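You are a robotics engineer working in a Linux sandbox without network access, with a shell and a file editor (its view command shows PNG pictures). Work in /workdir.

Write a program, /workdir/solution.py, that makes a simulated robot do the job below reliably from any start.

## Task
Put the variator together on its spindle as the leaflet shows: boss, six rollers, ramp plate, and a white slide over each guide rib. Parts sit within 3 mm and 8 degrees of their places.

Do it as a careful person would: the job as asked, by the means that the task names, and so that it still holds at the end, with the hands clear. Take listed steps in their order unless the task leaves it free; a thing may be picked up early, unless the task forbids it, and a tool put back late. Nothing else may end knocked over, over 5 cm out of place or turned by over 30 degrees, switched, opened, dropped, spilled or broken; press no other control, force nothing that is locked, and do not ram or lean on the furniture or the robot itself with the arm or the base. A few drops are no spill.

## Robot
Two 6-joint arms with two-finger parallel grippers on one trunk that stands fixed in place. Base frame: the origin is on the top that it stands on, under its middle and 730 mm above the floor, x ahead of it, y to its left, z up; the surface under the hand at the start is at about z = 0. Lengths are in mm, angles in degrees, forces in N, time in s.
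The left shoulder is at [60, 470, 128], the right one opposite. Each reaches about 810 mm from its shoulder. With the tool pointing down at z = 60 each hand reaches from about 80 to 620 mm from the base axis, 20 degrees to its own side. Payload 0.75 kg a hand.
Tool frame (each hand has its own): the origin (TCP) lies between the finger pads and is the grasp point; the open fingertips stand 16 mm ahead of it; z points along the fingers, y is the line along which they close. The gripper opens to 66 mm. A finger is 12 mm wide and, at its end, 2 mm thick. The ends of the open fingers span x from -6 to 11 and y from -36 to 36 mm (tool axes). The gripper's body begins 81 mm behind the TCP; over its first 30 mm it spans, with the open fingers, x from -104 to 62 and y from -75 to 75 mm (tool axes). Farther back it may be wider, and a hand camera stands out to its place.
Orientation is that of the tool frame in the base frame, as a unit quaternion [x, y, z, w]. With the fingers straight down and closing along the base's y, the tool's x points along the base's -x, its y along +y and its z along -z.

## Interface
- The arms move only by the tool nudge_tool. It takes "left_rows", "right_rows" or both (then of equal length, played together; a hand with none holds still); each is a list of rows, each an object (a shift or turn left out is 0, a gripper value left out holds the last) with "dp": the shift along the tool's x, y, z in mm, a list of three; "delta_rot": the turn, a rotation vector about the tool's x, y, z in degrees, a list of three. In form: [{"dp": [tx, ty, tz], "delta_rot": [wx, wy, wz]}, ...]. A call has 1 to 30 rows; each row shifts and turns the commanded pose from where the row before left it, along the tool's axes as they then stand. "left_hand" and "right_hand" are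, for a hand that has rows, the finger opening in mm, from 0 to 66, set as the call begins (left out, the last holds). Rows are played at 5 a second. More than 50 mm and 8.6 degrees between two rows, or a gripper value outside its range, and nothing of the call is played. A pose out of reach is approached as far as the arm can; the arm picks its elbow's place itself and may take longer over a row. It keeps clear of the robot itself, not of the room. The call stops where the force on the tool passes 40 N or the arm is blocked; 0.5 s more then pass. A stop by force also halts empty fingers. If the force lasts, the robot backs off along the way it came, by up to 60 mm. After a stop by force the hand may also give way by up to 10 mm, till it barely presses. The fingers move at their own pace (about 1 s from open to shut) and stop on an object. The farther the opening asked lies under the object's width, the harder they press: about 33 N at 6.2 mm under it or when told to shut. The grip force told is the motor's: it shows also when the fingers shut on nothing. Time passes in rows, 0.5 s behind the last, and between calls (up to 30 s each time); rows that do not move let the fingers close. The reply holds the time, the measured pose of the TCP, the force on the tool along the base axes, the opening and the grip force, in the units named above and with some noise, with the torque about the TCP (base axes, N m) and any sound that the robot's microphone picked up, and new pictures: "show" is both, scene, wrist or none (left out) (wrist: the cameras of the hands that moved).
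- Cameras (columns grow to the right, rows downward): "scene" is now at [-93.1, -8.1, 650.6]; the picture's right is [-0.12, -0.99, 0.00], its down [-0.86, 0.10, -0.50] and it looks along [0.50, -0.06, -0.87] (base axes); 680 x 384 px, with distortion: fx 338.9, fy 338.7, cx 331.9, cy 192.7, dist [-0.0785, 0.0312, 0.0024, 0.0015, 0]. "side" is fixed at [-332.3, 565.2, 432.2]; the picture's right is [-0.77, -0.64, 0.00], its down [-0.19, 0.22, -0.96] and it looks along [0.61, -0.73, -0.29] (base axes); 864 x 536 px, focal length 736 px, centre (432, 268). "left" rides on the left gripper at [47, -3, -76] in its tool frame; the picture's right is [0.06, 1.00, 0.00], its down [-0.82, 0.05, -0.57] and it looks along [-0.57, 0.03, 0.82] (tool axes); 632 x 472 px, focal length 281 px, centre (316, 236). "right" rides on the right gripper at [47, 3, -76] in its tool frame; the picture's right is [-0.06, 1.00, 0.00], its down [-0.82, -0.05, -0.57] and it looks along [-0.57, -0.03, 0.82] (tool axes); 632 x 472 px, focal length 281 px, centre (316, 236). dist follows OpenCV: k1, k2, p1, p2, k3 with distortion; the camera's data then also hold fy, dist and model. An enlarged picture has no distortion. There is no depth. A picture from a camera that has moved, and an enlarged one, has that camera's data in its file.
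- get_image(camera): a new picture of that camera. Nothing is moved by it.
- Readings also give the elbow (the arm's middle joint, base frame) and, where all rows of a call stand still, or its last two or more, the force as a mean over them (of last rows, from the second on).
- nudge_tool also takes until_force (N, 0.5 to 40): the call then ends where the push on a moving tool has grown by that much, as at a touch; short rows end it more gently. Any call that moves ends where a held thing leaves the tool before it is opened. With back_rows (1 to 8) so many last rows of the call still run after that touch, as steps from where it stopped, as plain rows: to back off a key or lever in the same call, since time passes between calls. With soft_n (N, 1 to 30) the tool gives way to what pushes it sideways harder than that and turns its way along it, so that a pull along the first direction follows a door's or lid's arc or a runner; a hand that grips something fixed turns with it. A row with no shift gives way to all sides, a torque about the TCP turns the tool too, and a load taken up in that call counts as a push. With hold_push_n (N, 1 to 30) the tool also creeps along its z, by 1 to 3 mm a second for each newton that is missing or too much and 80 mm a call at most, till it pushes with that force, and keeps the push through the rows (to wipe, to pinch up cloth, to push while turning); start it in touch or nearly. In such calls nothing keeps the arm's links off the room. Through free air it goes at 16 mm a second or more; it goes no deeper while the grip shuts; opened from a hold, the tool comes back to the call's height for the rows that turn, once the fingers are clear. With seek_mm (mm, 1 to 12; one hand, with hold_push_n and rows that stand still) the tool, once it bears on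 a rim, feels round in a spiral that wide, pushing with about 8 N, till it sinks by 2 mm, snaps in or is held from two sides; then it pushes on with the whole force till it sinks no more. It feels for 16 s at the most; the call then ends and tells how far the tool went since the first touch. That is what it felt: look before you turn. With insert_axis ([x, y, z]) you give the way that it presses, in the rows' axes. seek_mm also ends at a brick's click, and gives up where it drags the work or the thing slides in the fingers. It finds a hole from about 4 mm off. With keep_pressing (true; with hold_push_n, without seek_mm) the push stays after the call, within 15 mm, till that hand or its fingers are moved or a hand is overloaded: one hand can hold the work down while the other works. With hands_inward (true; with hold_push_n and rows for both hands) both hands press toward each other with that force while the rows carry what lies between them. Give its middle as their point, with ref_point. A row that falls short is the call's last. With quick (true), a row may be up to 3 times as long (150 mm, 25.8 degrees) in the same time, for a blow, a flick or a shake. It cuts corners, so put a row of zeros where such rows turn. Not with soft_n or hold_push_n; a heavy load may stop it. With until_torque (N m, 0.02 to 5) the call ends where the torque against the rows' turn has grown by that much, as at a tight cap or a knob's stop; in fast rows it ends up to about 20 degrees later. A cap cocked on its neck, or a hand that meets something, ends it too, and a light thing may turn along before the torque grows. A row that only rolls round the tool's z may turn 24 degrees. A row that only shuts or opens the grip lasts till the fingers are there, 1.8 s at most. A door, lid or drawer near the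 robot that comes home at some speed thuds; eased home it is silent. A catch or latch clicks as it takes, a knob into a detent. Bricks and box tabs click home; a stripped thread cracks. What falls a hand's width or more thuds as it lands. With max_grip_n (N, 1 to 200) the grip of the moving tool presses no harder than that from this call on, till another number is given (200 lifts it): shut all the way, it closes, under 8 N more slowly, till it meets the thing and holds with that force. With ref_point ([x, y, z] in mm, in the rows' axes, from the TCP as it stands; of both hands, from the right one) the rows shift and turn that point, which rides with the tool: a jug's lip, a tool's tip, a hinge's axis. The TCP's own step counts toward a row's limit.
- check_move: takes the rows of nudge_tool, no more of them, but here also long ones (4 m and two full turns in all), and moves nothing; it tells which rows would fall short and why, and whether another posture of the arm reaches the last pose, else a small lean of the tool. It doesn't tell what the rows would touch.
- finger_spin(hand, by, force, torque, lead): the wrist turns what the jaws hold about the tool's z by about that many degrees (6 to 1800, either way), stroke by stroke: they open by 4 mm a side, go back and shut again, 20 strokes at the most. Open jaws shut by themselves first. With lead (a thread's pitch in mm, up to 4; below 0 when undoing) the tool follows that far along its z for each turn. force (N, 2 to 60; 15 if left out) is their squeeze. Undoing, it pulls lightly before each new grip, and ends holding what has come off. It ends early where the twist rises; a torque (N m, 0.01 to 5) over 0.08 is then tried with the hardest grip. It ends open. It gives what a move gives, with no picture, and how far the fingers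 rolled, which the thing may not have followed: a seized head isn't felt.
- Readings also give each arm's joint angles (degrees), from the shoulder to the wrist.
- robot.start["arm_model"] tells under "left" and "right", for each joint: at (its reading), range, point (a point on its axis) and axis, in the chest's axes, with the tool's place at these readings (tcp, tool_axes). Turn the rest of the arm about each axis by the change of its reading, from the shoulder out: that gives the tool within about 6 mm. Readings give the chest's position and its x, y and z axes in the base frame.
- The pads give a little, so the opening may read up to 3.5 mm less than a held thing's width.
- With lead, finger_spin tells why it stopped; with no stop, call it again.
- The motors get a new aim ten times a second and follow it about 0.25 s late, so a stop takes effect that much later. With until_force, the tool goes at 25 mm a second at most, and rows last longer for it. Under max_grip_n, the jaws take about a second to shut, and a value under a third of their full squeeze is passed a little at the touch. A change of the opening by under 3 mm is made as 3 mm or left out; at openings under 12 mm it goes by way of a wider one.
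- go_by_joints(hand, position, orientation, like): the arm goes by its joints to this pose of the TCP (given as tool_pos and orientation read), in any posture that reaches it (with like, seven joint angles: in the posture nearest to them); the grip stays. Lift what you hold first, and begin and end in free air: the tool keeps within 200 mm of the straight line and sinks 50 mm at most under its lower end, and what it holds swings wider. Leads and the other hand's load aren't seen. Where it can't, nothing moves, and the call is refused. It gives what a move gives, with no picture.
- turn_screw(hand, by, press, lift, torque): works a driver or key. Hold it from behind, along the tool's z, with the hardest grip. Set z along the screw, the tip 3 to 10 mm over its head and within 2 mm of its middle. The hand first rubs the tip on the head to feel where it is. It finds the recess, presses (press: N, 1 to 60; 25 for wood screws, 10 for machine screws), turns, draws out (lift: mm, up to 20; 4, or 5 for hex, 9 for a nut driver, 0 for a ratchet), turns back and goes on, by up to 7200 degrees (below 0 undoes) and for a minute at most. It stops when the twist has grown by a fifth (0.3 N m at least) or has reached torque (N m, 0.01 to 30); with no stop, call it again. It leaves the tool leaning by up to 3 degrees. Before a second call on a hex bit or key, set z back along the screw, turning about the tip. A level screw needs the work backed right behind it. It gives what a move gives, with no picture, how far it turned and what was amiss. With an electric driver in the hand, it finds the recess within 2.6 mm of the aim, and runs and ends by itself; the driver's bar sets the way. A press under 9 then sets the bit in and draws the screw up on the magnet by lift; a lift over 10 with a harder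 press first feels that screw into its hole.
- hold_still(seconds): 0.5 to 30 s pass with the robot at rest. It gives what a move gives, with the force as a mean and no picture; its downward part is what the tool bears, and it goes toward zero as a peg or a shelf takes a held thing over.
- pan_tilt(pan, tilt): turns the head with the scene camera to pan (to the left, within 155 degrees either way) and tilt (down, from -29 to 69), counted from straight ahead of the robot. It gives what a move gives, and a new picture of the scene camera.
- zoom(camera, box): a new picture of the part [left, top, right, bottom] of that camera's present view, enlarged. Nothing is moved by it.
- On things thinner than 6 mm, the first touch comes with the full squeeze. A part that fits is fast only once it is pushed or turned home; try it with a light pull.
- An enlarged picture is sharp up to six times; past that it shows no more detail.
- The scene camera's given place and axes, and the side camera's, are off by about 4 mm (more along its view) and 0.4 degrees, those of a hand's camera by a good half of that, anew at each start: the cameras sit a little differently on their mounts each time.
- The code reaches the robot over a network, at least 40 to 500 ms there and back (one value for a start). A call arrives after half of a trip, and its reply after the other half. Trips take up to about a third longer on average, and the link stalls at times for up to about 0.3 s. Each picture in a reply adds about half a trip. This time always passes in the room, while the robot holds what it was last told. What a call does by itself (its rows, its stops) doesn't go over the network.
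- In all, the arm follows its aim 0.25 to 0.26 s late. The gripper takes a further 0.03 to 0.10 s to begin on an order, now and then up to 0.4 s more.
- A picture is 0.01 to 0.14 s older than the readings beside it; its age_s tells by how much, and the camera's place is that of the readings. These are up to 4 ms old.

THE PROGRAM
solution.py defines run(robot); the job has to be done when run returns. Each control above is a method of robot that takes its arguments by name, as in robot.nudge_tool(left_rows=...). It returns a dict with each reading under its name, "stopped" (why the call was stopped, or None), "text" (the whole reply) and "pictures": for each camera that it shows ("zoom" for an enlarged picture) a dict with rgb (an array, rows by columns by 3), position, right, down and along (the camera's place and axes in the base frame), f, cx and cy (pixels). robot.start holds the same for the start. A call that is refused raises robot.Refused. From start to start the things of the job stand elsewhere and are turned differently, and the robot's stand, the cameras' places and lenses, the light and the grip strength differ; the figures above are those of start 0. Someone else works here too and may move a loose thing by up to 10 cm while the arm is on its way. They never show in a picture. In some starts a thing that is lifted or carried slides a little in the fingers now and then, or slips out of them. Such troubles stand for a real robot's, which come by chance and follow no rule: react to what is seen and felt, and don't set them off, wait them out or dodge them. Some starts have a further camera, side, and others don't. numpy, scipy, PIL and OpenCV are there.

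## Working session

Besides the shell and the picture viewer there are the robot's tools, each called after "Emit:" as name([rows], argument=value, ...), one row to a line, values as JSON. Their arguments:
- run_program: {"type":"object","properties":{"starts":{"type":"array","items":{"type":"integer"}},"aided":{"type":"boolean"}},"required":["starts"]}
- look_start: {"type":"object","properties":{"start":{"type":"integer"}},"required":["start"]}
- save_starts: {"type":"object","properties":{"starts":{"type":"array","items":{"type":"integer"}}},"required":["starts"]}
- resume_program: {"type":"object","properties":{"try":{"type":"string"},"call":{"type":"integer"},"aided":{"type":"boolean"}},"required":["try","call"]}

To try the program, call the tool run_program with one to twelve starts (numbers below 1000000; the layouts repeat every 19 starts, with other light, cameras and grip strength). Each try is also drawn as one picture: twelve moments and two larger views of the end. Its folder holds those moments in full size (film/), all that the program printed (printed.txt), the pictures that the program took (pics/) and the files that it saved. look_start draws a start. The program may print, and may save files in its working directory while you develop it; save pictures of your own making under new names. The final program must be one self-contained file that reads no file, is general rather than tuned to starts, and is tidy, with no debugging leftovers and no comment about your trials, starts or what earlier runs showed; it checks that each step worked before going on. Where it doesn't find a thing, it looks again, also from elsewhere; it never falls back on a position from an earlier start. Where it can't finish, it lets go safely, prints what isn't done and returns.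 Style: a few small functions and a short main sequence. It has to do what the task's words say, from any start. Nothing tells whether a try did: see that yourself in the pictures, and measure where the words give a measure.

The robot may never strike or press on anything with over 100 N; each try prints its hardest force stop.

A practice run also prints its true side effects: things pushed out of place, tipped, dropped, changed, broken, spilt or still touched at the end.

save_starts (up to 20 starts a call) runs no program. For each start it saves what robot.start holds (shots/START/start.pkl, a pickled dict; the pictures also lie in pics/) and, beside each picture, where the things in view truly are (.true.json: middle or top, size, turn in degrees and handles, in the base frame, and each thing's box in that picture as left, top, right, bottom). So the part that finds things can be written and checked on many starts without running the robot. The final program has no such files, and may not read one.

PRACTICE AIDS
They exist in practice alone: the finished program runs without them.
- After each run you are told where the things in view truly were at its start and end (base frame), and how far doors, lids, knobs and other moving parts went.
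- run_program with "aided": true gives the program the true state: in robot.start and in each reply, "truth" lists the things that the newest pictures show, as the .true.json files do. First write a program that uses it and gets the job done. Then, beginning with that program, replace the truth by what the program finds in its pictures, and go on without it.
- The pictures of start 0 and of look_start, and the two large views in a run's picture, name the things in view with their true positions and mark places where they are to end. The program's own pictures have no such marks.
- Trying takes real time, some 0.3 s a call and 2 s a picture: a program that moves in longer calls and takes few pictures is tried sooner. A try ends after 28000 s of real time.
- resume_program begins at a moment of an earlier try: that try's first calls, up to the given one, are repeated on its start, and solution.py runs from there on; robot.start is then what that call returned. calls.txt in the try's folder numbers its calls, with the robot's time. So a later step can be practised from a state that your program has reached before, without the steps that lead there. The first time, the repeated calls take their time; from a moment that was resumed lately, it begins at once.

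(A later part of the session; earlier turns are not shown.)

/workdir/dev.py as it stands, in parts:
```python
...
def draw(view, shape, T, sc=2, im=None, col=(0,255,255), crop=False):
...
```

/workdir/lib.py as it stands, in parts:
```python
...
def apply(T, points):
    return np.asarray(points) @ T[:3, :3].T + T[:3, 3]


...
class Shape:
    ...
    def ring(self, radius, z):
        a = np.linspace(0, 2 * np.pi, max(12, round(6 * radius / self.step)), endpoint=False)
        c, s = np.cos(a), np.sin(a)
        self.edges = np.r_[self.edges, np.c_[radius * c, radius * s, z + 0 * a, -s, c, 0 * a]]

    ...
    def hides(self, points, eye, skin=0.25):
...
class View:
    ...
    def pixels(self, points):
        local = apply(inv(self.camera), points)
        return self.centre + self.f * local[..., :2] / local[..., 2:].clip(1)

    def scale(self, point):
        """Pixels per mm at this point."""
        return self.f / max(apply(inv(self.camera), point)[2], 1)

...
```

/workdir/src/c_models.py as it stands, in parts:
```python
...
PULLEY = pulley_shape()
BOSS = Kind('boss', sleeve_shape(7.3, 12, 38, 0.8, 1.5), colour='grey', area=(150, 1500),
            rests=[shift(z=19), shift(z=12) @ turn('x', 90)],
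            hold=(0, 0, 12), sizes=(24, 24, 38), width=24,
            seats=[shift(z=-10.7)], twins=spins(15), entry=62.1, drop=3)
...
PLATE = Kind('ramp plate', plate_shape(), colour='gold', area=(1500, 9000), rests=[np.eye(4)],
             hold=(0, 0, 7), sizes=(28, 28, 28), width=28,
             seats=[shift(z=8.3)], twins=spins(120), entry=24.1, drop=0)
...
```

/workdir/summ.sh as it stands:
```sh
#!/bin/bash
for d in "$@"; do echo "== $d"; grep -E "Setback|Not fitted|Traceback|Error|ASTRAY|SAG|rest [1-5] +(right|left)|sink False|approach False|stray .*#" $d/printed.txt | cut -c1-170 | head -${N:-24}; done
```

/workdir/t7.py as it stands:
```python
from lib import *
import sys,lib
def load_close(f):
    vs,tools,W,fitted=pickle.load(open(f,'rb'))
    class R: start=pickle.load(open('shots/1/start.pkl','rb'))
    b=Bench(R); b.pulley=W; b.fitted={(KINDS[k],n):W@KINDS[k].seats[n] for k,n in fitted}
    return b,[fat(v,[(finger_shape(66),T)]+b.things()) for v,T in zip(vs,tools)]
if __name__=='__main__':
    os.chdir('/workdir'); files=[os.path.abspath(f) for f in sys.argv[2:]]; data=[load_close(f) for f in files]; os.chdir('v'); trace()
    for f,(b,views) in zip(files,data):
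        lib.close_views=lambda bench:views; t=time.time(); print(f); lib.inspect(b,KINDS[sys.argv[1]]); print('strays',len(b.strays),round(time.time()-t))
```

```bash
cd /workdir; N=60 ./summ.sh runs/034_start9 runs/034_start5; ls runs/034_start9 | head -30
```

```text
== runs/034_start9
 349.4    sink False [0.16 2.06 6.55] [ 1.1 -1.4 17.9]
 544.8    sink False [ 1.4  -0.35  3.61] [ 0.7 -0.4 13.2]
 564.8    sink False [ 0.83 -0.17  3.43] [ 2.2  1.6 10.3]
 579.3    sink False [ 1.42 -1.37  3.56] [ 0.1 -1.9 13.5]
 605.3    sink False [2.13 0.3  3.29] [ 0.5  0.6 10.9]
Setback: the slide does not go in
 631.8   stray slide [354. -75.  85.] 0.21 [356.2 -72.7  86.8] [-0.58  0.76  0.3 ] # [57, 58]
 631.8   stray slide [317. -55.  77.] 0.40 [315.3 -54.4  76.8] [0.5  0.87 0.02] # [59, 60]
 631.8   stray slide [396. -51.  69.] 0.22 [395.2 -60.   64.5] [-0.41  0.9   0.17] # [61, 62]
 631.8   stray slide [336. -35.  71.] 0.31 [343.2 -27.2  63. ] [-0.26  0.87  0.41] # [63, 64]
 694.9    sink False [ 1.   -0.44  3.15] [ 0.4 -1.9 13.3]
 710.5    sink False [ 1.8  -0.29  3.3 ] [1.9 3.6 6.9]
 730.4    sink False [1.22 0.62 3.15] [-0.8 -0.6 14.4]
 745.5    sink False [ 0.39 -0.77  2.97] [ 0.2 -0.4 14.6]
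Setback: the slide does not go in
 774.8   stray slide [354. -75.  85.] 0.21 [356.1 -72.6  86.6] [-0.55  0.78  0.28] # [76, 77]
 774.8   stray slide [317. -55.  77.] 0.42 [315.2 -54.5  76.7] [0.5  0.87 0.03] # [78, 79]
 774.8   stray slide [396. -51.  69.] 0.21 [395.2 -60.1  65. ] [-0.39  0.9   0.17] # [80, 81]
 774.8   stray slide [336. -35.  71.] 0.31 [342.5 -27.1  62.2] [-0.24  0.88  0.41] # [82, 83]
 833.9    sink False [-0.49 -0.24  3.36] [-1.8 -1.9 16.8]
 860.7    sink False [-0.63  0.43  3.21] [-1.   0.1 14.8]
 887.8    sink False [-0.29 -0.82  3.38] [-4.  -3.6 11.8]
 913.4    sink False [-1.26  0.95  3.1 ] [-0.7 -1.  14.9]
Setback: the slide does not go in
 941.3   stray slide [354. -75.  85.] 0.16 [358.8 -73.3  87.9] [0.86 0.51 0.06] # [95, 96]
 941.3   stray slide [314. -54.  71.] 0.48 [312.4 -53.   59.8] [ 0.55  0.83 -0.03] # [97, 98]
 941.3   stray slide [327. -56.  85.] 0.38 [321.2 -59.6  77.1] [-0.55 -0.83  0.  ] # [99, 100]
 941.3   stray slide [396. -51.  71.] 0.22 [390.4 -51.1  61.5] [-0.53  0.85  0.07] # [101, 102]
 962.1 PLAN slide [312. -53.  60.] rest 2 ASTRAY right yaw 147 lean -10 w 15 cost 15.3 -> seat None [155. -85.   8.] lean -10 cost 2.0
Setback: the fingers have not closed on the slide
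 983.0   stray slide [354. -75.  83.] 0.26 [356.5 -73.3  93.1] [-0.51  0.81  0.3 ] # [105, 106]
 983.0   stray slide [316. -53.  73.] 0.37 [321.6 -55.4  83. ] [-0.47 -0.88 -0.04] # [107, 108]
 983.0   stray slide [396. -51.  71.] 0.26 [388.4 -49.5  65.3] [-0.68  0.71  0.18] # [109, 110]
 983.0   stray slide [337. -34.  71.] 0.36 [329.6 -35.5  67.4] [-0.5   0.75  0.44] # [111, 112]
1041.7    sink False [-0.18  1.53  3.25] [-2.2 -4.1 12.6]
1062.1    sink False [-0.28  1.23  3.15] [-4.3 -5.4  9.6]
1082.8    sink False [0.43 1.41 3.3 ] [-1.8 -2.4 10.9]
1097.5    sink False [-0.99  2.23  3.46] [-1.  -1.3 12.5]
Setback: the slide does not go in
1122.7   stray slide [354. -75.  83.] 0.26 [356.2 -72.7  92.6] [-0.52  0.8   0.3 ] # [124, 125]
1122.7   stray slide [313. -53.  67.] 0.44 [315.3 -51.9  59.4] [ 0.44  0.88 -0.16] # [126, 127]
1122.7   stray slide [325. -57.  85.] 0.39 [327.4 -58.4  89.3] [0.52 0.85 0.03] # [128, 129]
1122.7   stray slide [396. -51.  69.] 0.26 [387.9 -50.2  68.6] [-0.67  0.71  0.2 ] # [130, 131]
1181.8    sink False [-0.03  0.91  2.68] [-3.7 -3.4 10. ]
1196.1    sink False [0.19 0.52 2.41] [-3.  -4.1 10.4]
1216.5    sink False [-0.45  0.98  2.31] [-4.6 -5.5 12. ]
1236.8    sink False [0.13 0.56 2.22] [-1.8 -3.5 10.9]
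Setback: the slide does not go in
1269.3   stray slide [354. -75.  83.] 0.23 [355.6 -71.6  89.9] [-0.56  0.78  0.29] # [143, 144]
1269.3   stray slide [313. -53.  69.] 0.42 [315.2 -51.8  59. ] [ 0.44  0.9  -0.09] # [145, 146]
1269.3   stray slide [325. -57.  85.] 0.38 [319.8 -53.4  65.1] [ 0.55  0.83 -0.06] # [147, 148]
1269.3   stray slide [396. -51.  71.] 0.25 [388.1 -49.   64.9] [-0.66  0.74  0.13] # [149, 150]
1323.8    sink False [-1.88 -0.4   2.79] [-5.6 -7.5 12.2]
1339.1    sink False [-1.7  -0.46  2.9 ] [ -8.8 -12.2  12.6]
1353.8    sink False [-2.26  0.62  2.85] [-5.2 -4.2 13.8]
1368.4    sink False [-1.36 -1.16  2.88] [-8.1 -9.9 10.4]
Setback: the slide does not go in
1393.8   stray slide [354. -75.  83.] 0.24 [355.9 -72.5  92.2] [-0.55  0.79  0.28] # [162, 163]
1393.8   stray slide [313. -53.  69.] 0.42 [313.4 -45.2  59.3] [-0.75  0.49  0.44] # [164, 165]
1393.8   stray slide [325. -60.  85.] 0.39 [322.  -55.9  86.4] [-0.47 -0.88 -0.04] # [166, 167]
== runs/034_start5
  95.2    sink False [ 0.03 -0.08  2.21] [ -6.1 -10.3  10.8]
 539.8    sink False [ 1.71 -0.71  3.57] [-2.4 -4.9 16.8]
 560.1    sink False [ 1.61 -0.56  3.37] [-1.3 -3.7 17.2]
 595.1    sink False [ 1.02 -1.44  3.2 ] [-0.8 -5.5 17.3]
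 622.8    sink False [2.17 0.02 3.03] [-0.3 -2.7 14.4]
Setback: the slide does not go in
 657.5   stray slide [240. -50.  67.] 0.44 [243.3 -54.   63.9] [-0.5  -0.87  0.04] # [47, 48]
 657.5   stray slide [322. -48.  69.] 0.21 [321.  -54.   62.6] [-0.38  0.9   0.19] # [49, 50]
 657.5   stray slide [252. -31.  61.] 0.36 [246.7 -36.5  62.9] [-0.66  0.62  0.42] # [51, 52]
 657.5   stray slide [272. -22.  61.] 0.23 [264.9 -25.6  64.5] [-0.31  0.87  0.37] # [53, 54]
001_sight_pulley.jpg
002_sight_pulley.jpg
003_sight_pulley.jpg
004_sight_pulley.jpg
005_sight_pulley.jpg
006_sight_pulley.jpg
007_sight_pulley.jpg
008_sight_pulley.jpg
009_sight_pulley.jpg
010_sight_pulley.jpg
011_sight_pulley.jpg
012_sight_part.jpg
013_sight_part.jpg
014_sight_held.jpg
015_pulley_error.jpg
016_pulley_error.jpg
017_pulley_error.jpg
018_sight_part.jpg
019_sight_held.jpg
020_pulley_error.jpg
021_sight_part.jpg
022_sight_held.jpg
023_pulley_error.jpg
024_sight_part.jpg
025_sight_held.jpg
026_pulley_error.jpg
027_sight_part.jpg
028_sight_held.jpg
029_pulley_error.jpg
030_sight_part.jpg
```

```bash
cd /workdir; head -120 runs/034_start11/printed.txt | cut -c1-190; ls runs/034_start11/close*
```

```text
   8.4   sight_pulley # 1 0.40 gap [7.48 0.84 1.87 0.79 0.39 6.94]
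  13.4   sight_pulley # 2 0.80 gap [ 5.8   4.44 -6.28  0.17 -0.88  3.98]
  16.9   sight_pulley # 3 0.81 gap [ 0.98 -1.82 -1.15  1.4   1.41  1.41]
  22.3   sight_pulley # 4 0.80 gap [-1.68 -2.61  0.05  1.19  1.45  1.51]
  22.3   SAG [129. 122. 155.]
  26.3   sight_pulley # 5 0.78 gap [ 1.02  0.03  0.33 -0.12 -0.17  0.06]
  30.9   sight_pulley # 6 0.78 gap [ 0.66 -0.1   0.36  0.   -0.08 -0.21]
  30.9 CAL right 5 [ 0.71 -2.95  1.59  0.06  0.35 -0.47 -0.51 -0.24 -0.17  2.55  0.53  1.27  0.54  0.35 -5.09  0.13  0.07  0.05] pulley [334.98 -72.77  49.5 ]
  33.5   recognise boss 0.49 [297. -47.  12.] rest 1
  33.5   recognise boss 0.62 [394.   1.  19.] rest 0
  33.5 PLAN boss [394.   1.  19.] rest 0  left yaw 90 lean -10 w 24 cost 2.1 -> seat None [140. -10.  19.] lean -10 cost 1.6
  38.3   sight_pulley # 7 0.78 gap [ 2.41  4.52 -2.59  1.8   1.64  0.72]
  42.9   sight_pulley # 8 0.79 gap [-0.89 -0.87  0.03  1.47  1.25  1.47]
  47.4   sight_pulley # 9 0.77 gap [ 0.49 -0.83  0.42  1.41  1.55  1.43]
  51.2   sight_pulley # 10 0.76 gap [-0.56 -0.08  0.35 -0.05  0.11 -0.02]
  55.4   sight_pulley # 11 0.78 gap [-0.05 -0.02 -0.02  0.08  0.1  -0.16]
  55.4 CAL left 5 [-2.   -2.7  -0.13  0.12  0.    0.03  0.19 -0.09  0.16 -0.21 -0.48  1.04 -0.72  1.57 -1.54 -0.02  0.11  0.08] pulley [334.98 -72.77  49.5 ]
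  57.7   recognise boss 0.59 [394.   1.  19.] rest 0
  57.7 PLAN boss [394.   1.  19.] rest 0  left yaw 90 lean -10 w 24 cost 2.1 -> seat None [140. -10.  19.] lean -10 cost 1.6
  63.4   sight_part # 12 0.68 gap [ 0.24  0.85 -5.94  0.29  0.09  0.  ]
  68.2    approach True [-0.95 -0.27  0.87]
  76.0   !! approach the left arm was stopped (stopped in row 6 (left hand): the held thing left the tool; the commanded pose is now the measured one)
Setback: the left arm was stopped (stopped in row 6 (left hand): the held thing left the tool; the commanded pose is now the measured one)
  81.5   pulley_error # 13 0.78 gap [ 0.17  0.37  0.03 -0.   -0.   -0.  ]
  86.5   pulley_error # 14 0.77 gap [ 0.15  0.15 -0.03 -0.01 -0.01  0.01]
  86.5   seated boss True 0.49 0.49 [-0.1  0.  -0.6  0.6  0.7 -0. ]
  88.7   recognise roller 0.67 [ 146. -107.    9.] rest 0
  88.7 PLAN roller [ 146. -107.    9.] rest 0  right yaw 111 lean 0 w 14 cost 1.6 -> seat 5 [360. -73.  43.] lean 15 cost 7.8
  94.5   sight_part # 15 0.65 gap [ 0.75 -0.28  0.8   0.18 -0.48  0.32]
  99.4    approach True [-1.43 -0.42 -0.16]
 108.5   sight_held # 16 0.51 gap [ 0.56 -0.11  0.42  0.   -0.    0.02] [   4.11   -0.09   15.89   -0.02 -127.26  127.28]
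 108.5   pulley_error # 17 0.65 gap [ 0.55  0.28  0.19  0.01 -0.01  0.06]
 114.3    approach True [ 0.41 -0.34  1.05]
 115.6    sink True [0.11 0.24 0.01] [-0.7  0.7  8.9]
 122.0   recognise roller 0.70 [ 410. -140.    9.] rest 0
 122.0 PLAN roller [ 410. -140.    9.] rest 0  right yaw 51 lean 0 w 14 cost 1.0 -> seat 1 [322. -51.  43.] lean 15 cost 7.8
 127.5   sight_part # 18 0.61 gap [-0.1   0.12  0.67 -0.23 -0.29 -1.02]
 132.2    approach True [-0.59  0.52  0.1 ]
 141.2   sight_held # 19 0.55 gap [-0.19  0.2   0.35 -0.05  0.08 -0.29] [   3.44    0.01   15.65   -0.33  127.11 -127.15]
 141.2   pulley_error # 20 0.69 gap [-0.18  0.1   0.02 -0.01  0.01 -0.05]
 147.0    approach True [-0.04  0.03 -0.06]
 148.2    sink True [ 0.24 -0.25  0.64] [-0.5 -1.2  7.8]
 155.1   recognise roller 0.69 [211.  38.   9.] rest 0
 155.1 PLAN roller [211.  38.   9.] rest 0  right yaw 74 lean 0 w 14 cost 1.5 -> seat 0 [348. -51.  43.] lean 15 cost 7.9
 160.7   sight_part # 21 0.63 gap [-0.02 -0.14  1.02 -0.07 -0.24 -1.63]
 165.2    approach True [-0.49  0.24  0.78]
 174.4   sight_held # 22 0.53 gap [ 0.11  0.09 -0.1   0.01  0.01 -0.03] [   3.56   -0.15   15.39   -0.04  127.25 -127.27]
 174.4   pulley_error # 23 0.68 gap [ 0.19 -0.01  0.02  0.    0.   -0.03]
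 179.8    approach True [0.66 0.37 0.94]
 181.0    sink True [-0.45  0.26  0.76] [-0.4 -0.3  7.4]
 187.3   recognise roller 0.69 [195.  99.   9.] rest 0
 187.3 PLAN roller [195.  99.   9.] rest 0  right yaw 100 lean 10 w 14 cost 2.7 -> seat 4 [348. -95.  43.] lean 15 cost 8.0
 192.9   sight_part # 24 0.62 gap [ 0.53 -0.32  1.05 -0.01  0.14 -2.2 ]
 203.4    approach True [-0.03  0.56  0.94]
 213.6   sight_held # 25 0.54 gap [ 0.08 -0.15  0.67  0.02 -0.03 -0.13] [   2.86   -0.02   14.49   10.83 -122.1   122.12]
 213.6   pulley_error # 26 0.68 gap [ 0.17  0.13  0.08 -0.   -0.   -0.05]
 219.0    approach True [ 0.18 -0.02  0.44]
 227.0    sink True [-0.56 -0.3   1.61] [-5.2 -8.2  9.4]
 234.2   recognise roller 0.74 [480. -61.   9.] rest 0
 234.2 PLAN roller [480. -61.   9.] rest 0  right yaw 46 lean 20 w 18 cost 12.3 -> seat None [ 110. -100.    9.] lean 20 cost 3.0
 239.2   sight_part # 27 0.60 gap [ 0.04 -0.47  1.33 -0.08  0.06  4.32]
 249.8    approach True [ 0.9  -0.46  1.46]
 265.2    approach True [ 0.27 -0.3   0.41]
 266.4    sink True [0.3  0.79 0.47] [ 1.3 -0.8  7. ]
 274.3   recognise roller 0.67 [111. -99.   9.] rest 0
 274.3 PLAN roller [111. -99.   9.] rest 0  right yaw 88 lean 0 w 14 cost 1.5 -> seat 2 [310. -73.  43.] lean 15 cost 8.1
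 279.6   sight_part # 28 0.58 gap [ 0.54 -0.86  1.61 -0.03  0.81  1.38]
 284.6    approach True [0.21 0.26 0.65]
 294.1   sight_held # 29 0.57 gap [ 0.08 -0.12  0.4  -0.03 -0.   -0.13] [   3.01    0.2    14.95   -0.15  127.22 -127.21]
 294.1   pulley_error # 30 0.65 gap [-0.26  0.13  0.13  0.    0.   -0.05]
 305.0    approach True [-0.61  0.61  0.53]
 306.2    sink True [0.21 0.45 1.14] [-0.4 -2.3  9.4]
 314.0   recognise roller 0.73 [ 453. -150.    9.] rest 0
 314.0 PLAN roller [ 453. -150.    9.] rest 0  right yaw -99 lean 0 w 14 cost 1.1 -> seat 3 [322. -95.  43.] lean -15 cost 8.7
 319.5   sight_part # 31 0.51 gap [ 1.28  2.31  8.11  0.03  0.22 -0.89]
 324.4    approach True [ 0.63  0.39 -0.23]
 333.9   sight_held # 32 0.47 gap [-0.06 -0.18 -0.35 -0.02 -0.04 -0.23] [  2.83  -0.09  16.61 -90.02  -0.18   0.18]
 333.9   pulley_error # 33 0.75 gap [ 0.15 -0.2   0.01  0.01 -0.    0.02]
 339.6    approach True [-0.26  0.01  0.29]
 340.8    sink True [ 0.25  0.5  -0.26] [0.4 1.6 5.8]
 349.9   pulley_error # 34 0.79 gap [-0.12  0.3   0.02  0.    0.01  0.02]
 354.9   pulley_error # 35 0.79 gap [ 0.02  0.31  0.01 -0.   -0.01  0.02]
 354.9   seated roller True 0.63 0.63 [ 0.6 -0.6 -0.1 -1.6  0.  -0. ]
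 354.9   seated roller True 0.56 0.56 [-0.4 -0.4  0.4  1.8 -1.6 -0. ]
 354.9   seated roller True 0.64 0.64 [-0.  -0.2  0.5  2.3  0.4 -0. ]
 354.9   seated roller True 0.63 0.63 [ 1.1 -0.3 -0.   0.8  0.6  0. ]
 354.9   seated roller True 0.55 0.55 [ 0.2  0.2 -0.  -3.1  0.   0. ]
 354.9   seated roller True 0.60 0.60 [-0.4 -0.4 -0.2 -0.2  0.8 -0. ]
 354.9   seated boss True 0.51 0.51 [-0.  -0.2 -0.3 -0.6  0.1  0. ]
 357.3   recognise ramp plate 0.87 [ 435. -280.    0.] rest 0
 357.3 PLAN ramp plate [ 435. -280.    0.] rest 0  right yaw 45 lean 0 w 28 cost 1.7 -> seat 0 [335. -73.  58.] lean 0 cost 1.1
 362.5   !! sight_part the ramp plate is not where it was
Setback: the ramp plate is not where it was
 366.5   recognise ramp plate 0.87 [ 393. -319.    0.] rest 0
 366.5 PLAN ramp plate [ 393. -319.    0.] rest 0  right yaw 45 lean 0 w 28 cost 2.2 -> seat 0 [335. -73.  58.] lean 0 cost 1.1
 371.4   sight_part # 36 0.76 gap [ 0.31  0.28 -0.34 -0.22  0.08  0.26]
 376.6    approach True [-0.18  0.05  1.25]
 385.2   sight_held # 37 0.64 gap [ 0.29 -0.18  0.35  0.12  0.1  -0.02] [   3.15   -0.01   21.4   -88.13 -156.83    0.19]
 385.2   pulley_error # 38 0.65 gap [ 0.03  0.21  0.    0.   -0.   -0.  ]
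 396.5    approach True [ 0.08 -0.18  2.39]
 399.1    sink True [-0.19 -0.15  1.02] [0.9 1.  0.3]
 408.9   pulley_error # 39 0.78 gap [ 0.19  0.33 -0.06 -0.   -0.    0.01]
 413.8   pulley_error # 40 0.78 gap [ 0.01  0.07 -0.02  0.   -0.    0.04]
 413.8   seated ramp plate False 0.72 0.72 [-0.2  0.2 -4.6 -0.6  0.6  0.5]
 413.8   stray ramp plate [337. -69.  58.] 0.51 [334.3 -72.8  56.5] [-0.02  0.09  1.  ] # [41, 42]
 421.2 PLAN ramp plate [334. -73.  56.] rest 0 ASTRAY right yaw 105 lean 0 w 28 cost 1.5 -> seat None [ 140. -115.    0.] lean 0 cost 1.9
 430.4    approach True [-0.22  1.12  1.94]
 444.1    approach True [ 0.15  0.   -0.4 ]
 448.2    sink False [-0.42 -0.23  2.59] [-2.8 -6.8 19.7]
 457.4   pulley_error # 43 0.78 gap [-0.    0.2  -0.01  0.    0.01 -0.  ]
 462.3   pulley_error # 44 0.79 gap [ 0.15  0.2  -0.   -0.01 -0.01  0.06]
 462.3   seated ramp plate False 0.27 0.11 [ 0.1 -0.   1.8  0.3 -0.4  1.8]
 462.3   seated roller True 0.66 0.66 [ 0.5 -0.6 -0.1 -1.4  0.2 -0. ]
 462.3   seated roller True 0.56 0.56 [-0.4 -0.4  0.3 -2.6 -0.4 -0. ]
 462.3   seated roller True 0.64 0.64 [-0.  -0.3  0.5  2.   0.3 -0. ]
 462.3   seated roller True 0.63 0.63 [ 0.9  0.3 -0.1  0.7 -0.1 -0. ]
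 462.3   seated roller True 0.55 0.55 [ 0.2  0.1 -0.2  2.4  0.9 -0. ]
 462.3   seated roller True 0.55 0.55 [-0.6  0.6 -0.1 -0.   1.5  0. ]
 462.3   seated boss True 0.50 0.50 [-0.2  0.2 -0.8  1.1  0.7  0. ]
 464.9   recognise ramp plate 0.84 [ 139. -115.    0.] rest 0
runs/034_start11/close_244.pkl
runs/034_start11/close_285.pkl
runs/034_start11/close_312.pkl
runs/034_start11/close_342.pkl
runs/034_start11/close_369.pkl
runs/034_start11/close_406.pkl
runs/034_start11/close_433.pkl
runs/034_start11/close_463.pkl
runs/034_start11/close_490.pkl
runs/034_start11/close_529.pkl
runs/034_start11/close_556.pkl
runs/034_start11/close_586.pkl
runs/034_start11/close_613.pkl
runs/034_start11/close_646.pkl
runs/034_start11/close_65.pkl
runs/034_start11/close_673.pkl
runs/034_start11/close_706.pkl
runs/034_start11/close_733.pkl
runs/034_start11/close_767.pkl
runs/034_start11/close_794.pkl
runs/034_start11/close_827.pkl
runs/034_start11/close_854.pkl
runs/034_start11/close_873.pkl
runs/034_start11/close_903.pkl
runs/034_start11/close_930.pkl
runs/034_start11/close_960.pkl
runs/034_start11/close_977.pkl
```

```bash
cd /workdir; ls runs/034_start12/close* runs/034_start8/close* runs/034_start5/close*; cat > t8.py <<'E'
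from t7 import *
ims=[]
for f in sys.argv[1:]:
    b,views=load_close(f)
    for v in views:
        seat=b.pulley@BOSS.seats[0]
        v.blockers[1:]=[(PULLEY,b.pulley)]
        c=v.pixels(b.pulley[:3,3]+(0,0,8)).astype(int); r=int(30*v.scale(b.pulley[:3,3]))
        im=draw(v,BOSS.shape,seat,2)
        raw=cv2.resize(v.rgb[:,:,::-1],None,fx=2,fy=2,interpolation=cv2.INTER_CUBIC)
        for i in (raw,im): ims.append(cv2.resize(i[2*(c[1]-r):2*(c[1]+r),2*(c[0]-r):2*(c[0]+r)],(380,380)))
cv2.imwrite('v/a.png',np.vstack([np.hstack(ims[i:i+4]) for i in range(0,len(ims),4)]))
E
python3 t8.py runs/034_start11/close_65.pkl $(ls runs/034_start12/close* | sort -V | head -1) $(ls runs/034_start8/close* | sort -V | head -1)
```

```text
runs/034_start12/close_312.pkl
runs/034_start12/close_342.pkl
runs/034_start12/close_465.pkl
runs/034_start12/close_54.pkl
runs/034_start5/close_226.pkl
runs/034_start5/close_256.pkl
runs/034_start5/close_338.pkl
runs/034_start5/close_471.pkl
runs/034_start5/close_61.pkl
runs/034_start8/close_316.pkl
runs/034_start8/close_347.pkl
runs/034_start8/close_470.pkl
runs/034_start8/close_62.pkl
```

View /workdir/v/a.png

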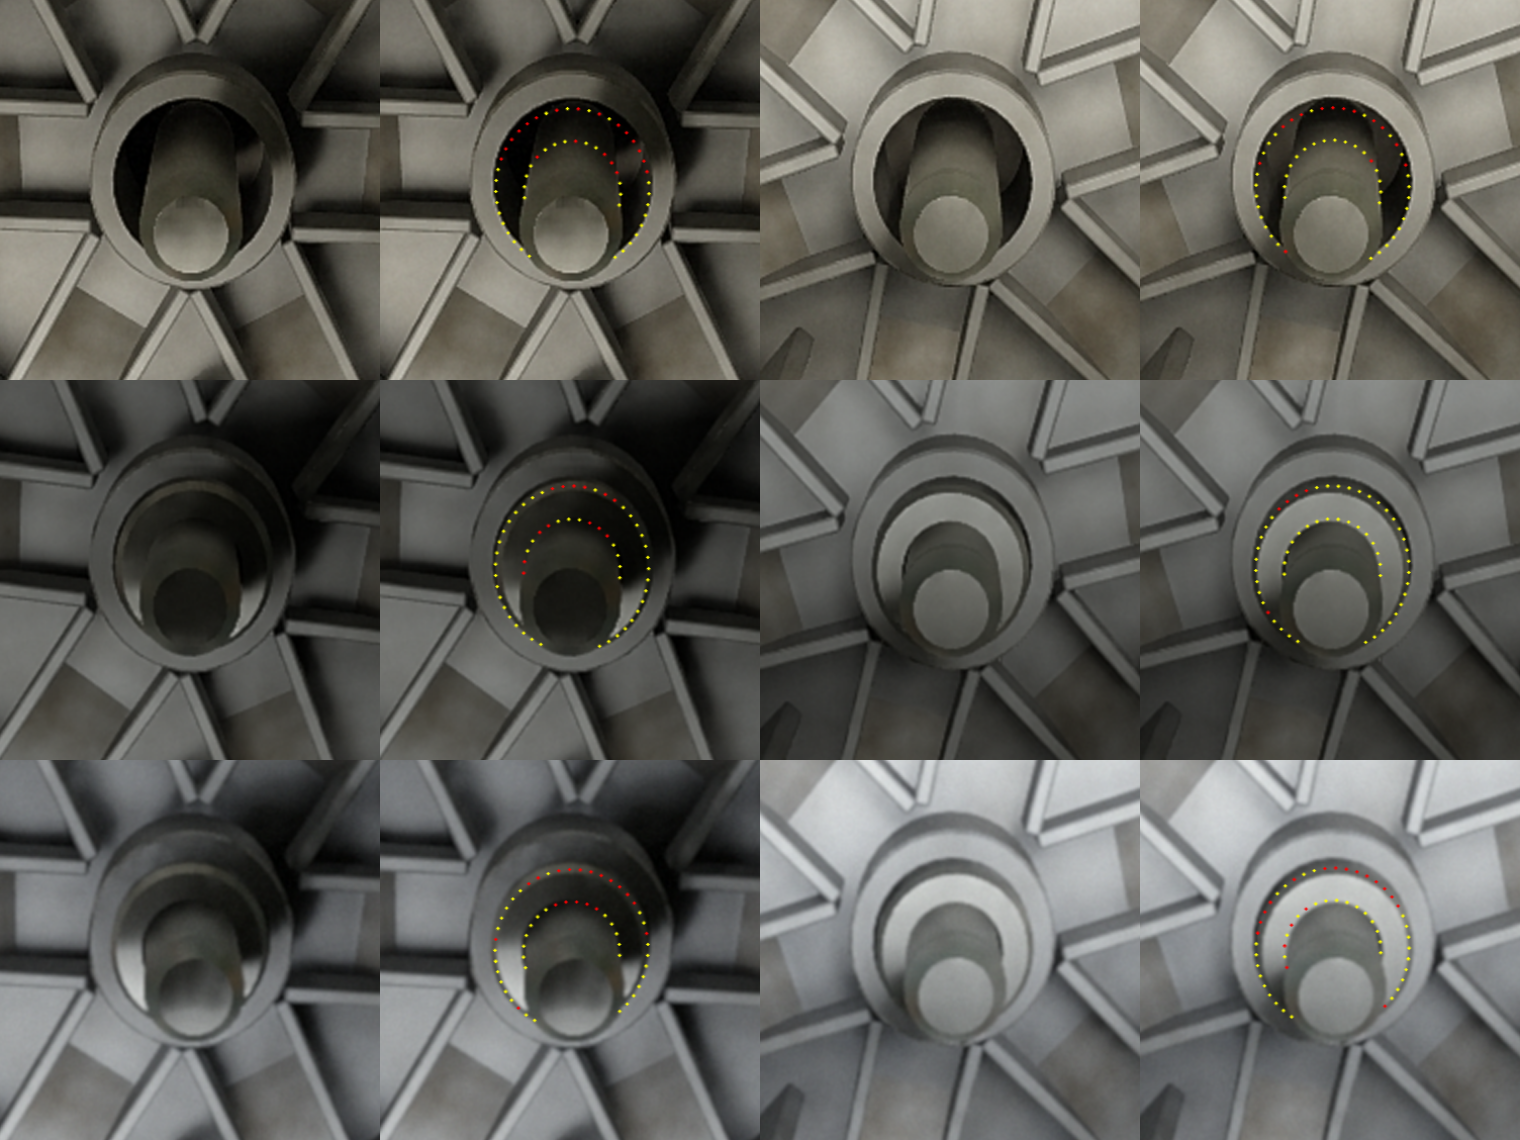

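```bash
cd /workdir; cat > t8.py <<'E'
from t7 import *
import glob
def ratio(v,W):
    a=np.radians(np.arange(0,360,10)); ring=lambda r,z:np.c_[r*np.cos(a),r*np.sin(a),z+0*a]
    top,hub=ring(9.3,8.3),ring(14,3.2); eye=apply(inv(W),v.camera[:3,3])
    ok=~PULLEY.hides(top,eye)&~PULLEY.hides(hub,eye)&~BOSS.shape.hides(hub+(0,0,10.7),eye+(0,0,10.7))
    g=lambda p:v.image[tuple(v.pixels(apply(W,p[ok])).round().astype(int).T[::-1])].mean(1)
    d=g(top)-g(hub); return np.percentile(d,[25,50,75])
for d in sorted(glob.glob('runs/03[0-9]_start*')):
    fs=sorted(glob.glob(d+'/close_*.pkl'),key=lambda f:int(f.split('_')[-1][:-4]))
    for f in fs[:2]:
        try: b,views=load_close(f)
        except Exception as e: continue
        if any(k is PLATE for k,_ in b.fitted): continue
        print(f,*[ratio(v,b.pulley) for v in views])
E
python3 t8.py; ls runs/034_start12/pics | head -20; head -20 runs/034_start12/calls.txt | cut -c1-150
```

```text
runs/031_start1/close_100.pkl [-0.44 -0.14  0.32] [-0.02  0.04  0.09]
runs/031_start1/close_167.pkl [-0.33 -0.01  0.31] [0.02 0.04 0.09]
runs/031_start5/close_56.pkl [-0.42 -0.22  0.01] [0.03 0.08 0.1 ]
runs/031_start5/close_97.pkl [-0.52 -0.28  0.05] [0.04 0.1  0.12]
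runs/031_start7/close_98.pkl [-0.51 -0.27 -0.04] [0.04 0.09 0.1 ]
runs/031_start7/close_137.pkl [-0.5  -0.3  -0.01] [0.04 0.08 0.11]
runs/031_start8/close_59.pkl [-0.44 -0.2   0.1 ] [0.01 0.04 0.06]
runs/031_start8/close_134.pkl [-0.5  -0.23 -0.01] [0.01 0.05 0.07]
runs/032_start1/close_104.pkl [-0.51 -0.11  0.34] [-0.    0.03  0.1 ]
runs/032_start1/close_353.pkl [-0.53 -0.2   0.26] [-0.01  0.02  0.1 ]
runs/034_start11/close_65.pkl [-1.51 -1.31 -1.04] [-1.22 -1.1  -1.02]
runs/034_start11/close_244.pkl [-1.54 -1.28 -0.93] [-1.26 -1.09 -0.99]
runs/034_start12/close_54.pkl [-0.5  -0.36  0.  ] [0.04 0.12 0.14]
runs/034_start12/close_312.pkl [-0.37 -0.26  0.04] [0.06 0.12 0.13]
runs/034_start5/close_61.pkl [-0.43 -0.21  0.03] [0.03 0.07 0.1 ]
runs/034_start5/close_226.pkl [-0.43 -0.28  0.  ] [0.03 0.1  0.12]
runs/034_start7/close_96.pkl [-0.43 -0.19  0.01] [0.03 0.08 0.11]
runs/034_start7/close_343.pkl [-0.49 -0.23 -0.08] [0.04 0.1  0.11]
runs/034_start8/close_62.pkl [-0.45 -0.17  0.07] [-0.01  0.04  0.06]
runs/034_start8/close_316.pkl [-0.51 -0.28  0.02] [0.   0.04 0.07]
runs/034_start9/close_105.pkl [-0.38 -0.11  0.25] [0.03 0.07 0.09]
runs/034_start9/close_322.pkl [-0.52 -0.26  0.11] [0.04 0.09 0.11]
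000_left.json
000_left.png
000_right.json
000_right.png
000_scene.json
000_scene.png
000_side.json
000_side.png
003_scene.json
003_scene.png
004_zoom.json
004_zoom.png
005_zoom.json
005_zoom.png
009_zoom.json
009_zoom.png
013_zoom.json
013_zoom.png
016_zoom.json
016_zoom.png
1 1.7 s go_by_joints
2 3.7 s go_by_joints
3 5.2 s pan_tilt
4 5.7 s zoom
5 6.3 s zoom
6 8.9 s go_by_joints
7 10.4 s nudge_tool
8 10.7 s zoom
9 14.8 s go_by_joints
10 16.3 s nudge_tool
11 16.7 s zoom
12 19.0 s go_by_joints
13 20.5 s nudge_tool
14 20.9 s zoom
15 25.4 s go_by_joints
16 26.9 s nudge_tool
17 27.3 s zoom
18 29.9 s go_by_joints
19 31.3 s nudge_tool
20 31.7 s zoom
```

```bash
cd /workdir; awk '$1>430' runs/034_start9/printed.txt | grep -vE "recognise|stray slide|pulley_error" | cut -c1-170 | head -120
```

```text
 439.9    approach True [ 0.94 -0.28 -0.04]
 441.0    sink True [-0.4  -1.03 -0.12] [-2.4 -3.8  5.8]
 454.3   seated roller True 0.59 0.59 [ 0.1  0.9  0.  -0.9 -1.7 -0. ]
 454.3   seated roller True 0.55 0.55 [ 0.1 -0.2  0.4  2.3 -0.2 -0. ]
 454.3   seated roller True 0.59 0.59 [-0.5  1.1  0.5 -0.5  0.6 -0. ]
 454.3   seated roller True 0.56 0.56 [1.  1.2 0.2 1.5 0.9 0. ]
 454.3   seated roller True 0.54 0.54 [-0.4 -0.   0.5 -3.8 -1.6  0. ]
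 454.3   seated roller True 0.53 0.53 [ 1.  -0.6 -0.1 -0.9  0.3 -0. ]
 454.3   seated boss True 0.61 0.61 [-0.6 -0.3  0.8  0.3  2.7 -0. ]
 456.6 PLAN ramp plate [ 465. -226.    0.] rest 0  right yaw 60 lean 0 w 28 cost 1.5 -> seat 0 [354. -75.  58.] lean 0 cost 1.1
 461.6   sight_part # 41 0.77 gap [ 0.6   0.06 -0.25 -0.13 -0.05  0.09]
 466.3    approach True [-0.31 -0.09 -0.14]
 474.0   sight_held # 42 0.63 gap [ 0.22  0.29  0.26  0.19 -0.07  0.07] [  3.22   0.01  22.89 -36.2  176.14  -0.15]
 479.3    approach True [ 0.78 -0.54  1.53]
 481.8    sink True [ 0.39  0.27 -0.26] [1.1 0.5 7.3]
 494.9   seated ramp plate True 0.65 0.65 [ 0.4  0.   0.4  0.8  0.4 -0.3]
 497.1 PLAN slide [ 238. -155.    8.] rest 0  right yaw 80 lean 0 w 16 cost 2.0 -> seat 1 [318. -55.  61.] lean 0 cost 3.7
 502.5   sight_part # 46 0.59 gap [ 0.12  0.94 -1.99  0.94 -0.02  0.31]
 507.1    approach True [0.61 0.35 1.17]
 515.9   sight_held # 47 0.62 gap [ 0.14  0.05 -0.2  -0.69 -1.55 -0.26] [  2.55   0.13  17.04 179.8    0.43   2.65]
 536.6    approach True [-0.28 -0.36 -0.34]
 544.8    sink False [ 1.4  -0.35  3.61] [ 0.7 -0.4 13.2]
 546.4   sight_held # 49 0.64 gap [ 0.09 -0.13 -0.01 -0.15 -0.3   0.03] [  2.41   0.06  17.05 179.78   0.39   3.17]
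 556.4    approach True [-0.5  -0.35 -1.66]
 564.8    sink False [ 0.83 -0.17  3.43] [ 2.2  1.6 10.3]
 566.4   sight_held # 51 0.64 gap [ 0.11 -0.12 -0.08  0.39  0.65 -0.18] [  2.25   0.01  17.12 179.77   0.68   1.98]
 571.1    approach True [-0.38 -0.45 -0.02]
 579.3    sink False [ 1.42 -1.37  3.56] [ 0.1 -1.9 13.5]
 581.0   sight_held # 53 0.59 gap [ 0.05 -0.14 -0.26  0.   -0.12 -0.61] [  2.13  -0.08  17.38 179.7    1.63   2.14]
 597.2    approach True [-0.08  0.37  0.97]
 605.3    sink False [2.13 0.3  3.29] [ 0.5  0.6 10.9]
 605.3   !! advance the slide does not go in
Setback: the slide does not go in
 615.2    approach True [ 0.64  0.39 -1.79]
 616.5    sink True [-0.28 -0.68 -0.31] [-0.2 -1.   9.2]
 631.8   seated slide False 0.26 0.15 [ 1.2  0.3 -1.5  1.9  0.1 -1. ]
 631.8   seated slide False 0.32 0.32 [ 1.   0.6  1.4 -0.3 -3.7 -4.3]
 631.8   seated slide False 0.27 0.12 [-0.2  1.  -0.   0.9 -2.5 -4.9]
 631.8   seated ramp plate True 0.67 0.67 [ 0.5 -0.3 -0.  -0.1 -0.  -2.7]
 653.0 PLAN slide [185.  34.   8.] rest 0  right yaw 120 lean 0 w 16 cost 1.2 -> seat 1 [318. -55.  61.] lean 0 cost 3.7
 659.0   sight_part # 65 0.68 gap [-0.46  1.13 -2.62 -0.14  0.16  0.49]
 668.4    approach True [ 1.17 -1.85  0.33]
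 676.5   sight_held # 66 0.60 gap [-0.33  0.18 -0.26 -0.57 -1.01 -0.09] [   1.63    0.03   17.95    0.14 -178.84   -0.02]
 686.7    approach True [-0.39  0.38 -1.17]
 694.9    sink False [ 1.   -0.44  3.15] [ 0.4 -1.9 13.3]
 696.8   sight_held # 68 0.62 gap [-0.13  0.05 -0.15  0.05  0.07 -0.05] [   1.49    0.05   18.1     0.22 -178.92   -0.04]
 701.8    approach True [ 0.99 -0.23 -0.68]
 710.5    sink False [ 1.8  -0.29  3.3 ] [1.9 3.6 6.9]
 712.1   sight_held # 70 0.60 gap [ 0.    0.06 -0.06 -0.05  0.   -0.05] [   1.46   -0.     18.16    0.31 -178.9     0.02]
 722.0    approach True [ 0.28  0.23 -2.45]
 730.4    sink False [1.22 0.62 3.15] [-0.8 -0.6 14.4]
 732.4   sight_held # 72 0.58 gap [-0.    0.14 -0.18 -0.06 -0.07  0.29] [   1.4    -0.12   18.34   -0.14 -178.81    0.07]
 737.3    approach True [ 0.18 -0.24  0.84]
 745.5    sink False [ 0.39 -0.77  2.97] [ 0.2 -0.4 14.6]
 745.5   !! advance the slide does not go in
Setback: the slide does not go in
 758.2    approach True [ 0.19 -0.54  0.8 ]
 759.4    sink True [-0.36  0.57 -0.25] [-0.2  3.3  9.8]
 774.8   seated slide False 0.24 0.14 [ 1.1  0.1 -1.3  0.9  0.9  0.4]
 774.8   seated slide False 0.33 0.33 [ 1.   0.6  1.6 -0.2 -4.2 -3.6]
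 774.8   seated slide False 0.27 0.12 [-0.4  0.9  0.1  0.9 -1.4 -4.5]
 774.8   seated ramp plate True 0.64 0.64 [ 0.5 -0.3  0.6  0.8  0.2 -2.8]
 796.1 PLAN slide [185.  35.   8.] rest 0  right yaw -60 lean 0 w 16 cost 1.2 -> seat 0 [390. -55.  61.] lean 0 cost 3.9
 802.2   sight_part # 84 0.69 gap [ 0.46 -0.42 -2.08 -0.23  0.09  0.02]
 806.6    approach True [-0.67 -0.64  1.03]
 815.3   sight_held # 85 0.62 gap [ 0.14  0.13  0.59 -0.34  0.6  -0.24] [   3.85    0.05   16.36    0.38 -179.31    0.  ]
 825.5    approach True [-0.77  0.31 -1.29]
 833.9    sink False [-0.49 -0.24  3.36] [-1.8 -1.9 16.8]
 835.9   sight_held # 87 0.61 gap [-0.04 -0.02  0.03 -0.25  0.36 -0.08] [   3.89    0.05   16.33    0.5  -178.87   -0.06]
 851.8    approach True [0.56 0.2  2.23]
 860.7    sink False [-0.63  0.43  3.21] [-1.   0.1 14.8]
 862.6   sight_held # 89 0.62 gap [ 0.05  0.02 -0.09 -0.1   0.16 -0.04] [   3.84    0.04   16.42    0.55 -178.69   -0.07]
 878.3    approach True [ 0.69  0.86 -2.62]
 887.8    sink False [-0.29 -0.82  3.38] [-4.  -3.6 11.8]
 889.7   sight_held # 91 0.60 gap [-0.02 -0.01  0.01 -0.12  0.18 -0.  ] [   3.86    0.04   16.41    0.56 -178.47   -0.09]
 904.8    approach True [ 0.31  0.3  -3.4 ]
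 913.4    sink False [-1.26  0.95  3.1 ] [-0.7 -1.  14.9]
 913.4   !! advance the slide does not go in
Setback: the slide does not go in
 924.7    approach True [ 0.09  0.14 -0.92]
 926.0    sink True [0.18 0.12 0.02] [-0.2  1.2  2.6]
 941.3   seated slide False 0.34 0.18 [ 1.4  1.1  1.   4.  -6.6 -0.7]
 941.3   seated slide False 0.29 0.29 [ 0.6  0.9 -2.3 -2.5 -1.4 -6.2]
 941.3   seated slide False 0.33 0.15 [-0.2  0.6 -0.5 -0.5 -1.2 -2.4]
 941.3   seated ramp plate True 0.67 0.67 [-0.6 -0.   0.1  1.1  0.2 -2. ]
 962.1 PLAN slide [312. -53.  60.] rest 2 ASTRAY right yaw 147 lean -10 w 15 cost 15.3 -> seat None [155. -85.   8.] lean -10 cost 2.0
 970.7    approach True [ 0.06 -0.35 -0.99]
 973.6   !! advance the fingers have not closed on the slide
Setback: the fingers have not closed on the slide
 983.0   seated slide False 0.21 0.12 [ 1.5 -1.   0.4 -4.1 -0.9  1.8]
 983.0   seated slide False 0.27 0.27 [ 1.3 -0.4 -1.2  3.7  1.2  5. ]
 983.0   seated slide False 0.27 0.13 [ 0.  -0.5 -2.5 -0.5  0.6 -1. ]
 983.0   seated ramp plate True 0.65 0.65 [ 0.1 -0.4  0.7  0.6  0.5  2.8]
1003.7 PLAN slide [184.  35.   8.] rest 0  right yaw 119 lean 0 w 16 cost 1.2 -> seat 2 [ 354. -117.   61.] lean 0 cost 3.9
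1009.7   sight_part # 113 0.63 gap [ 0.13  0.68 -1.    0.47  0.17  0.67]
1014.3    approach True [-0.36  0.39 -0.35]
1022.2   sight_held # 114 0.61 gap [ 0.14  0.65  0.15  0.67 -0.06  0.22] [   2.91   -0.1    18.21 -179.94    0.35   -1.06]
1033.3    approach True [0.31 0.71 0.34]
1041.7    sink False [-0.18  1.53  3.25] [-2.2 -4.1 12.6]
1043.7   sight_held # 116 0.58 gap [-0.04  0.07 -0.03  0.77  0.04 -0.26] [   2.84   -0.06   18.24 -179.97   -0.06   -2.27]
1054.1    approach True [-0.66  0.69 -0.65]
1062.1    sink False [-0.28  1.23  3.15] [-4.3 -5.4  9.6]
1064.0   sight_held # 118 0.59 gap [-0.01 -0.    0.04  0.44  0.05  0.07] [  2.84  -0.05  18.2  179.95  -0.05   2.96]
1074.5    approach True [ 0.54  0.5  -0.15]
1082.8    sink False [0.43 1.41 3.3 ] [-1.8 -2.4 10.9]
1084.8   sight_held # 120 0.60 gap [-0.   -0.04  0.07  0.35  0.02  0.03] [  2.88  -0.04  18.13 179.92  -0.1    3.52]
1089.8    approach True [ 0.16 -0.55  0.74]
1097.5    sink False [-0.99  2.23  3.46] [-1.  -1.3 12.5]
1097.5   !! advance the slide does not go in
Setback: the slide does not go in
1108.4    approach True [ 0.2   0.2  -1.77]
1109.8    sink True [ 0.28  0.   -0.43] [-0.7  1.3  7.3]
1122.7   seated slide False 0.26 0.15 [ 1.8 -0.3 -2.  -3.  -1.8  2.5]
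1122.7   seated slide False 0.31 0.31 [-0.2 -1.1 -0.7  2.7 -1.4  5.8]
1122.7   seated slide False 0.20 0.10 [ 1.3 -0.8 -2.  -1.2  0.4  1.9]
1122.7   seated ramp plate True 0.70 0.70 [0.3 0.4 0.1 0.9 0.2 2.7]
1144.3 PLAN slide [185.  35.   8.] rest 0  right yaw 31 lean 0 w 16 cost 1.2 -> seat 2 [ 354. -117.   61.] lean 0 cost 4.1
1150.1   sight_part # 132 0.65 gap [ 0.57  0.35 -1.13 -0.04  0.11 -0.05]
1154.5    approach True [-0.1   0.1   0.68]
1163.1   sight_held # 133 0.72 gap [-0.05 -0.38 -0.29 -0.04 -0.05 -0.07] [  3.02  -0.05  17.61  -0.11 179.96  -0.09]
```

```bash
cd /workdir; cat > t9.py <<'E'
from t7 import *
ims=[]
for f in sys.argv[1:]:
    b,views=load_close(f)
    for v in views: ims.append(cv2.resize(v.rgb[:,80:-80,::-1],None,fx=1.6,fy=1.6,interpolation=cv2.INTER_CUBIC))
cv2.imwrite('v/a.png',np.vstack([np.hstack(ims[i:i+2]) for i in range(0,len(ims),2)]))
E
ls runs/034_start9/close* | sort -V; f=($(ls runs/034_start9/close* | sort -V)); python3 t9.py ${f[3]} ${f[6]}
```

```text
runs/034_start9/close_105.pkl
runs/034_start9/close_322.pkl
runs/034_start9/close_352.pkl
runs/034_start9/close_443.pkl
runs/034_start9/close_525.pkl
runs/034_start9/close_621.pkl
runs/034_start9/close_638.pkl
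runs/034_start9/close_720.pkl
runs/034_start9/close_805.pkl
runs/034_start9/close_879.pkl
runs/034_start9/close_964.pkl
runs/034_start9/close_1170.pkl
```

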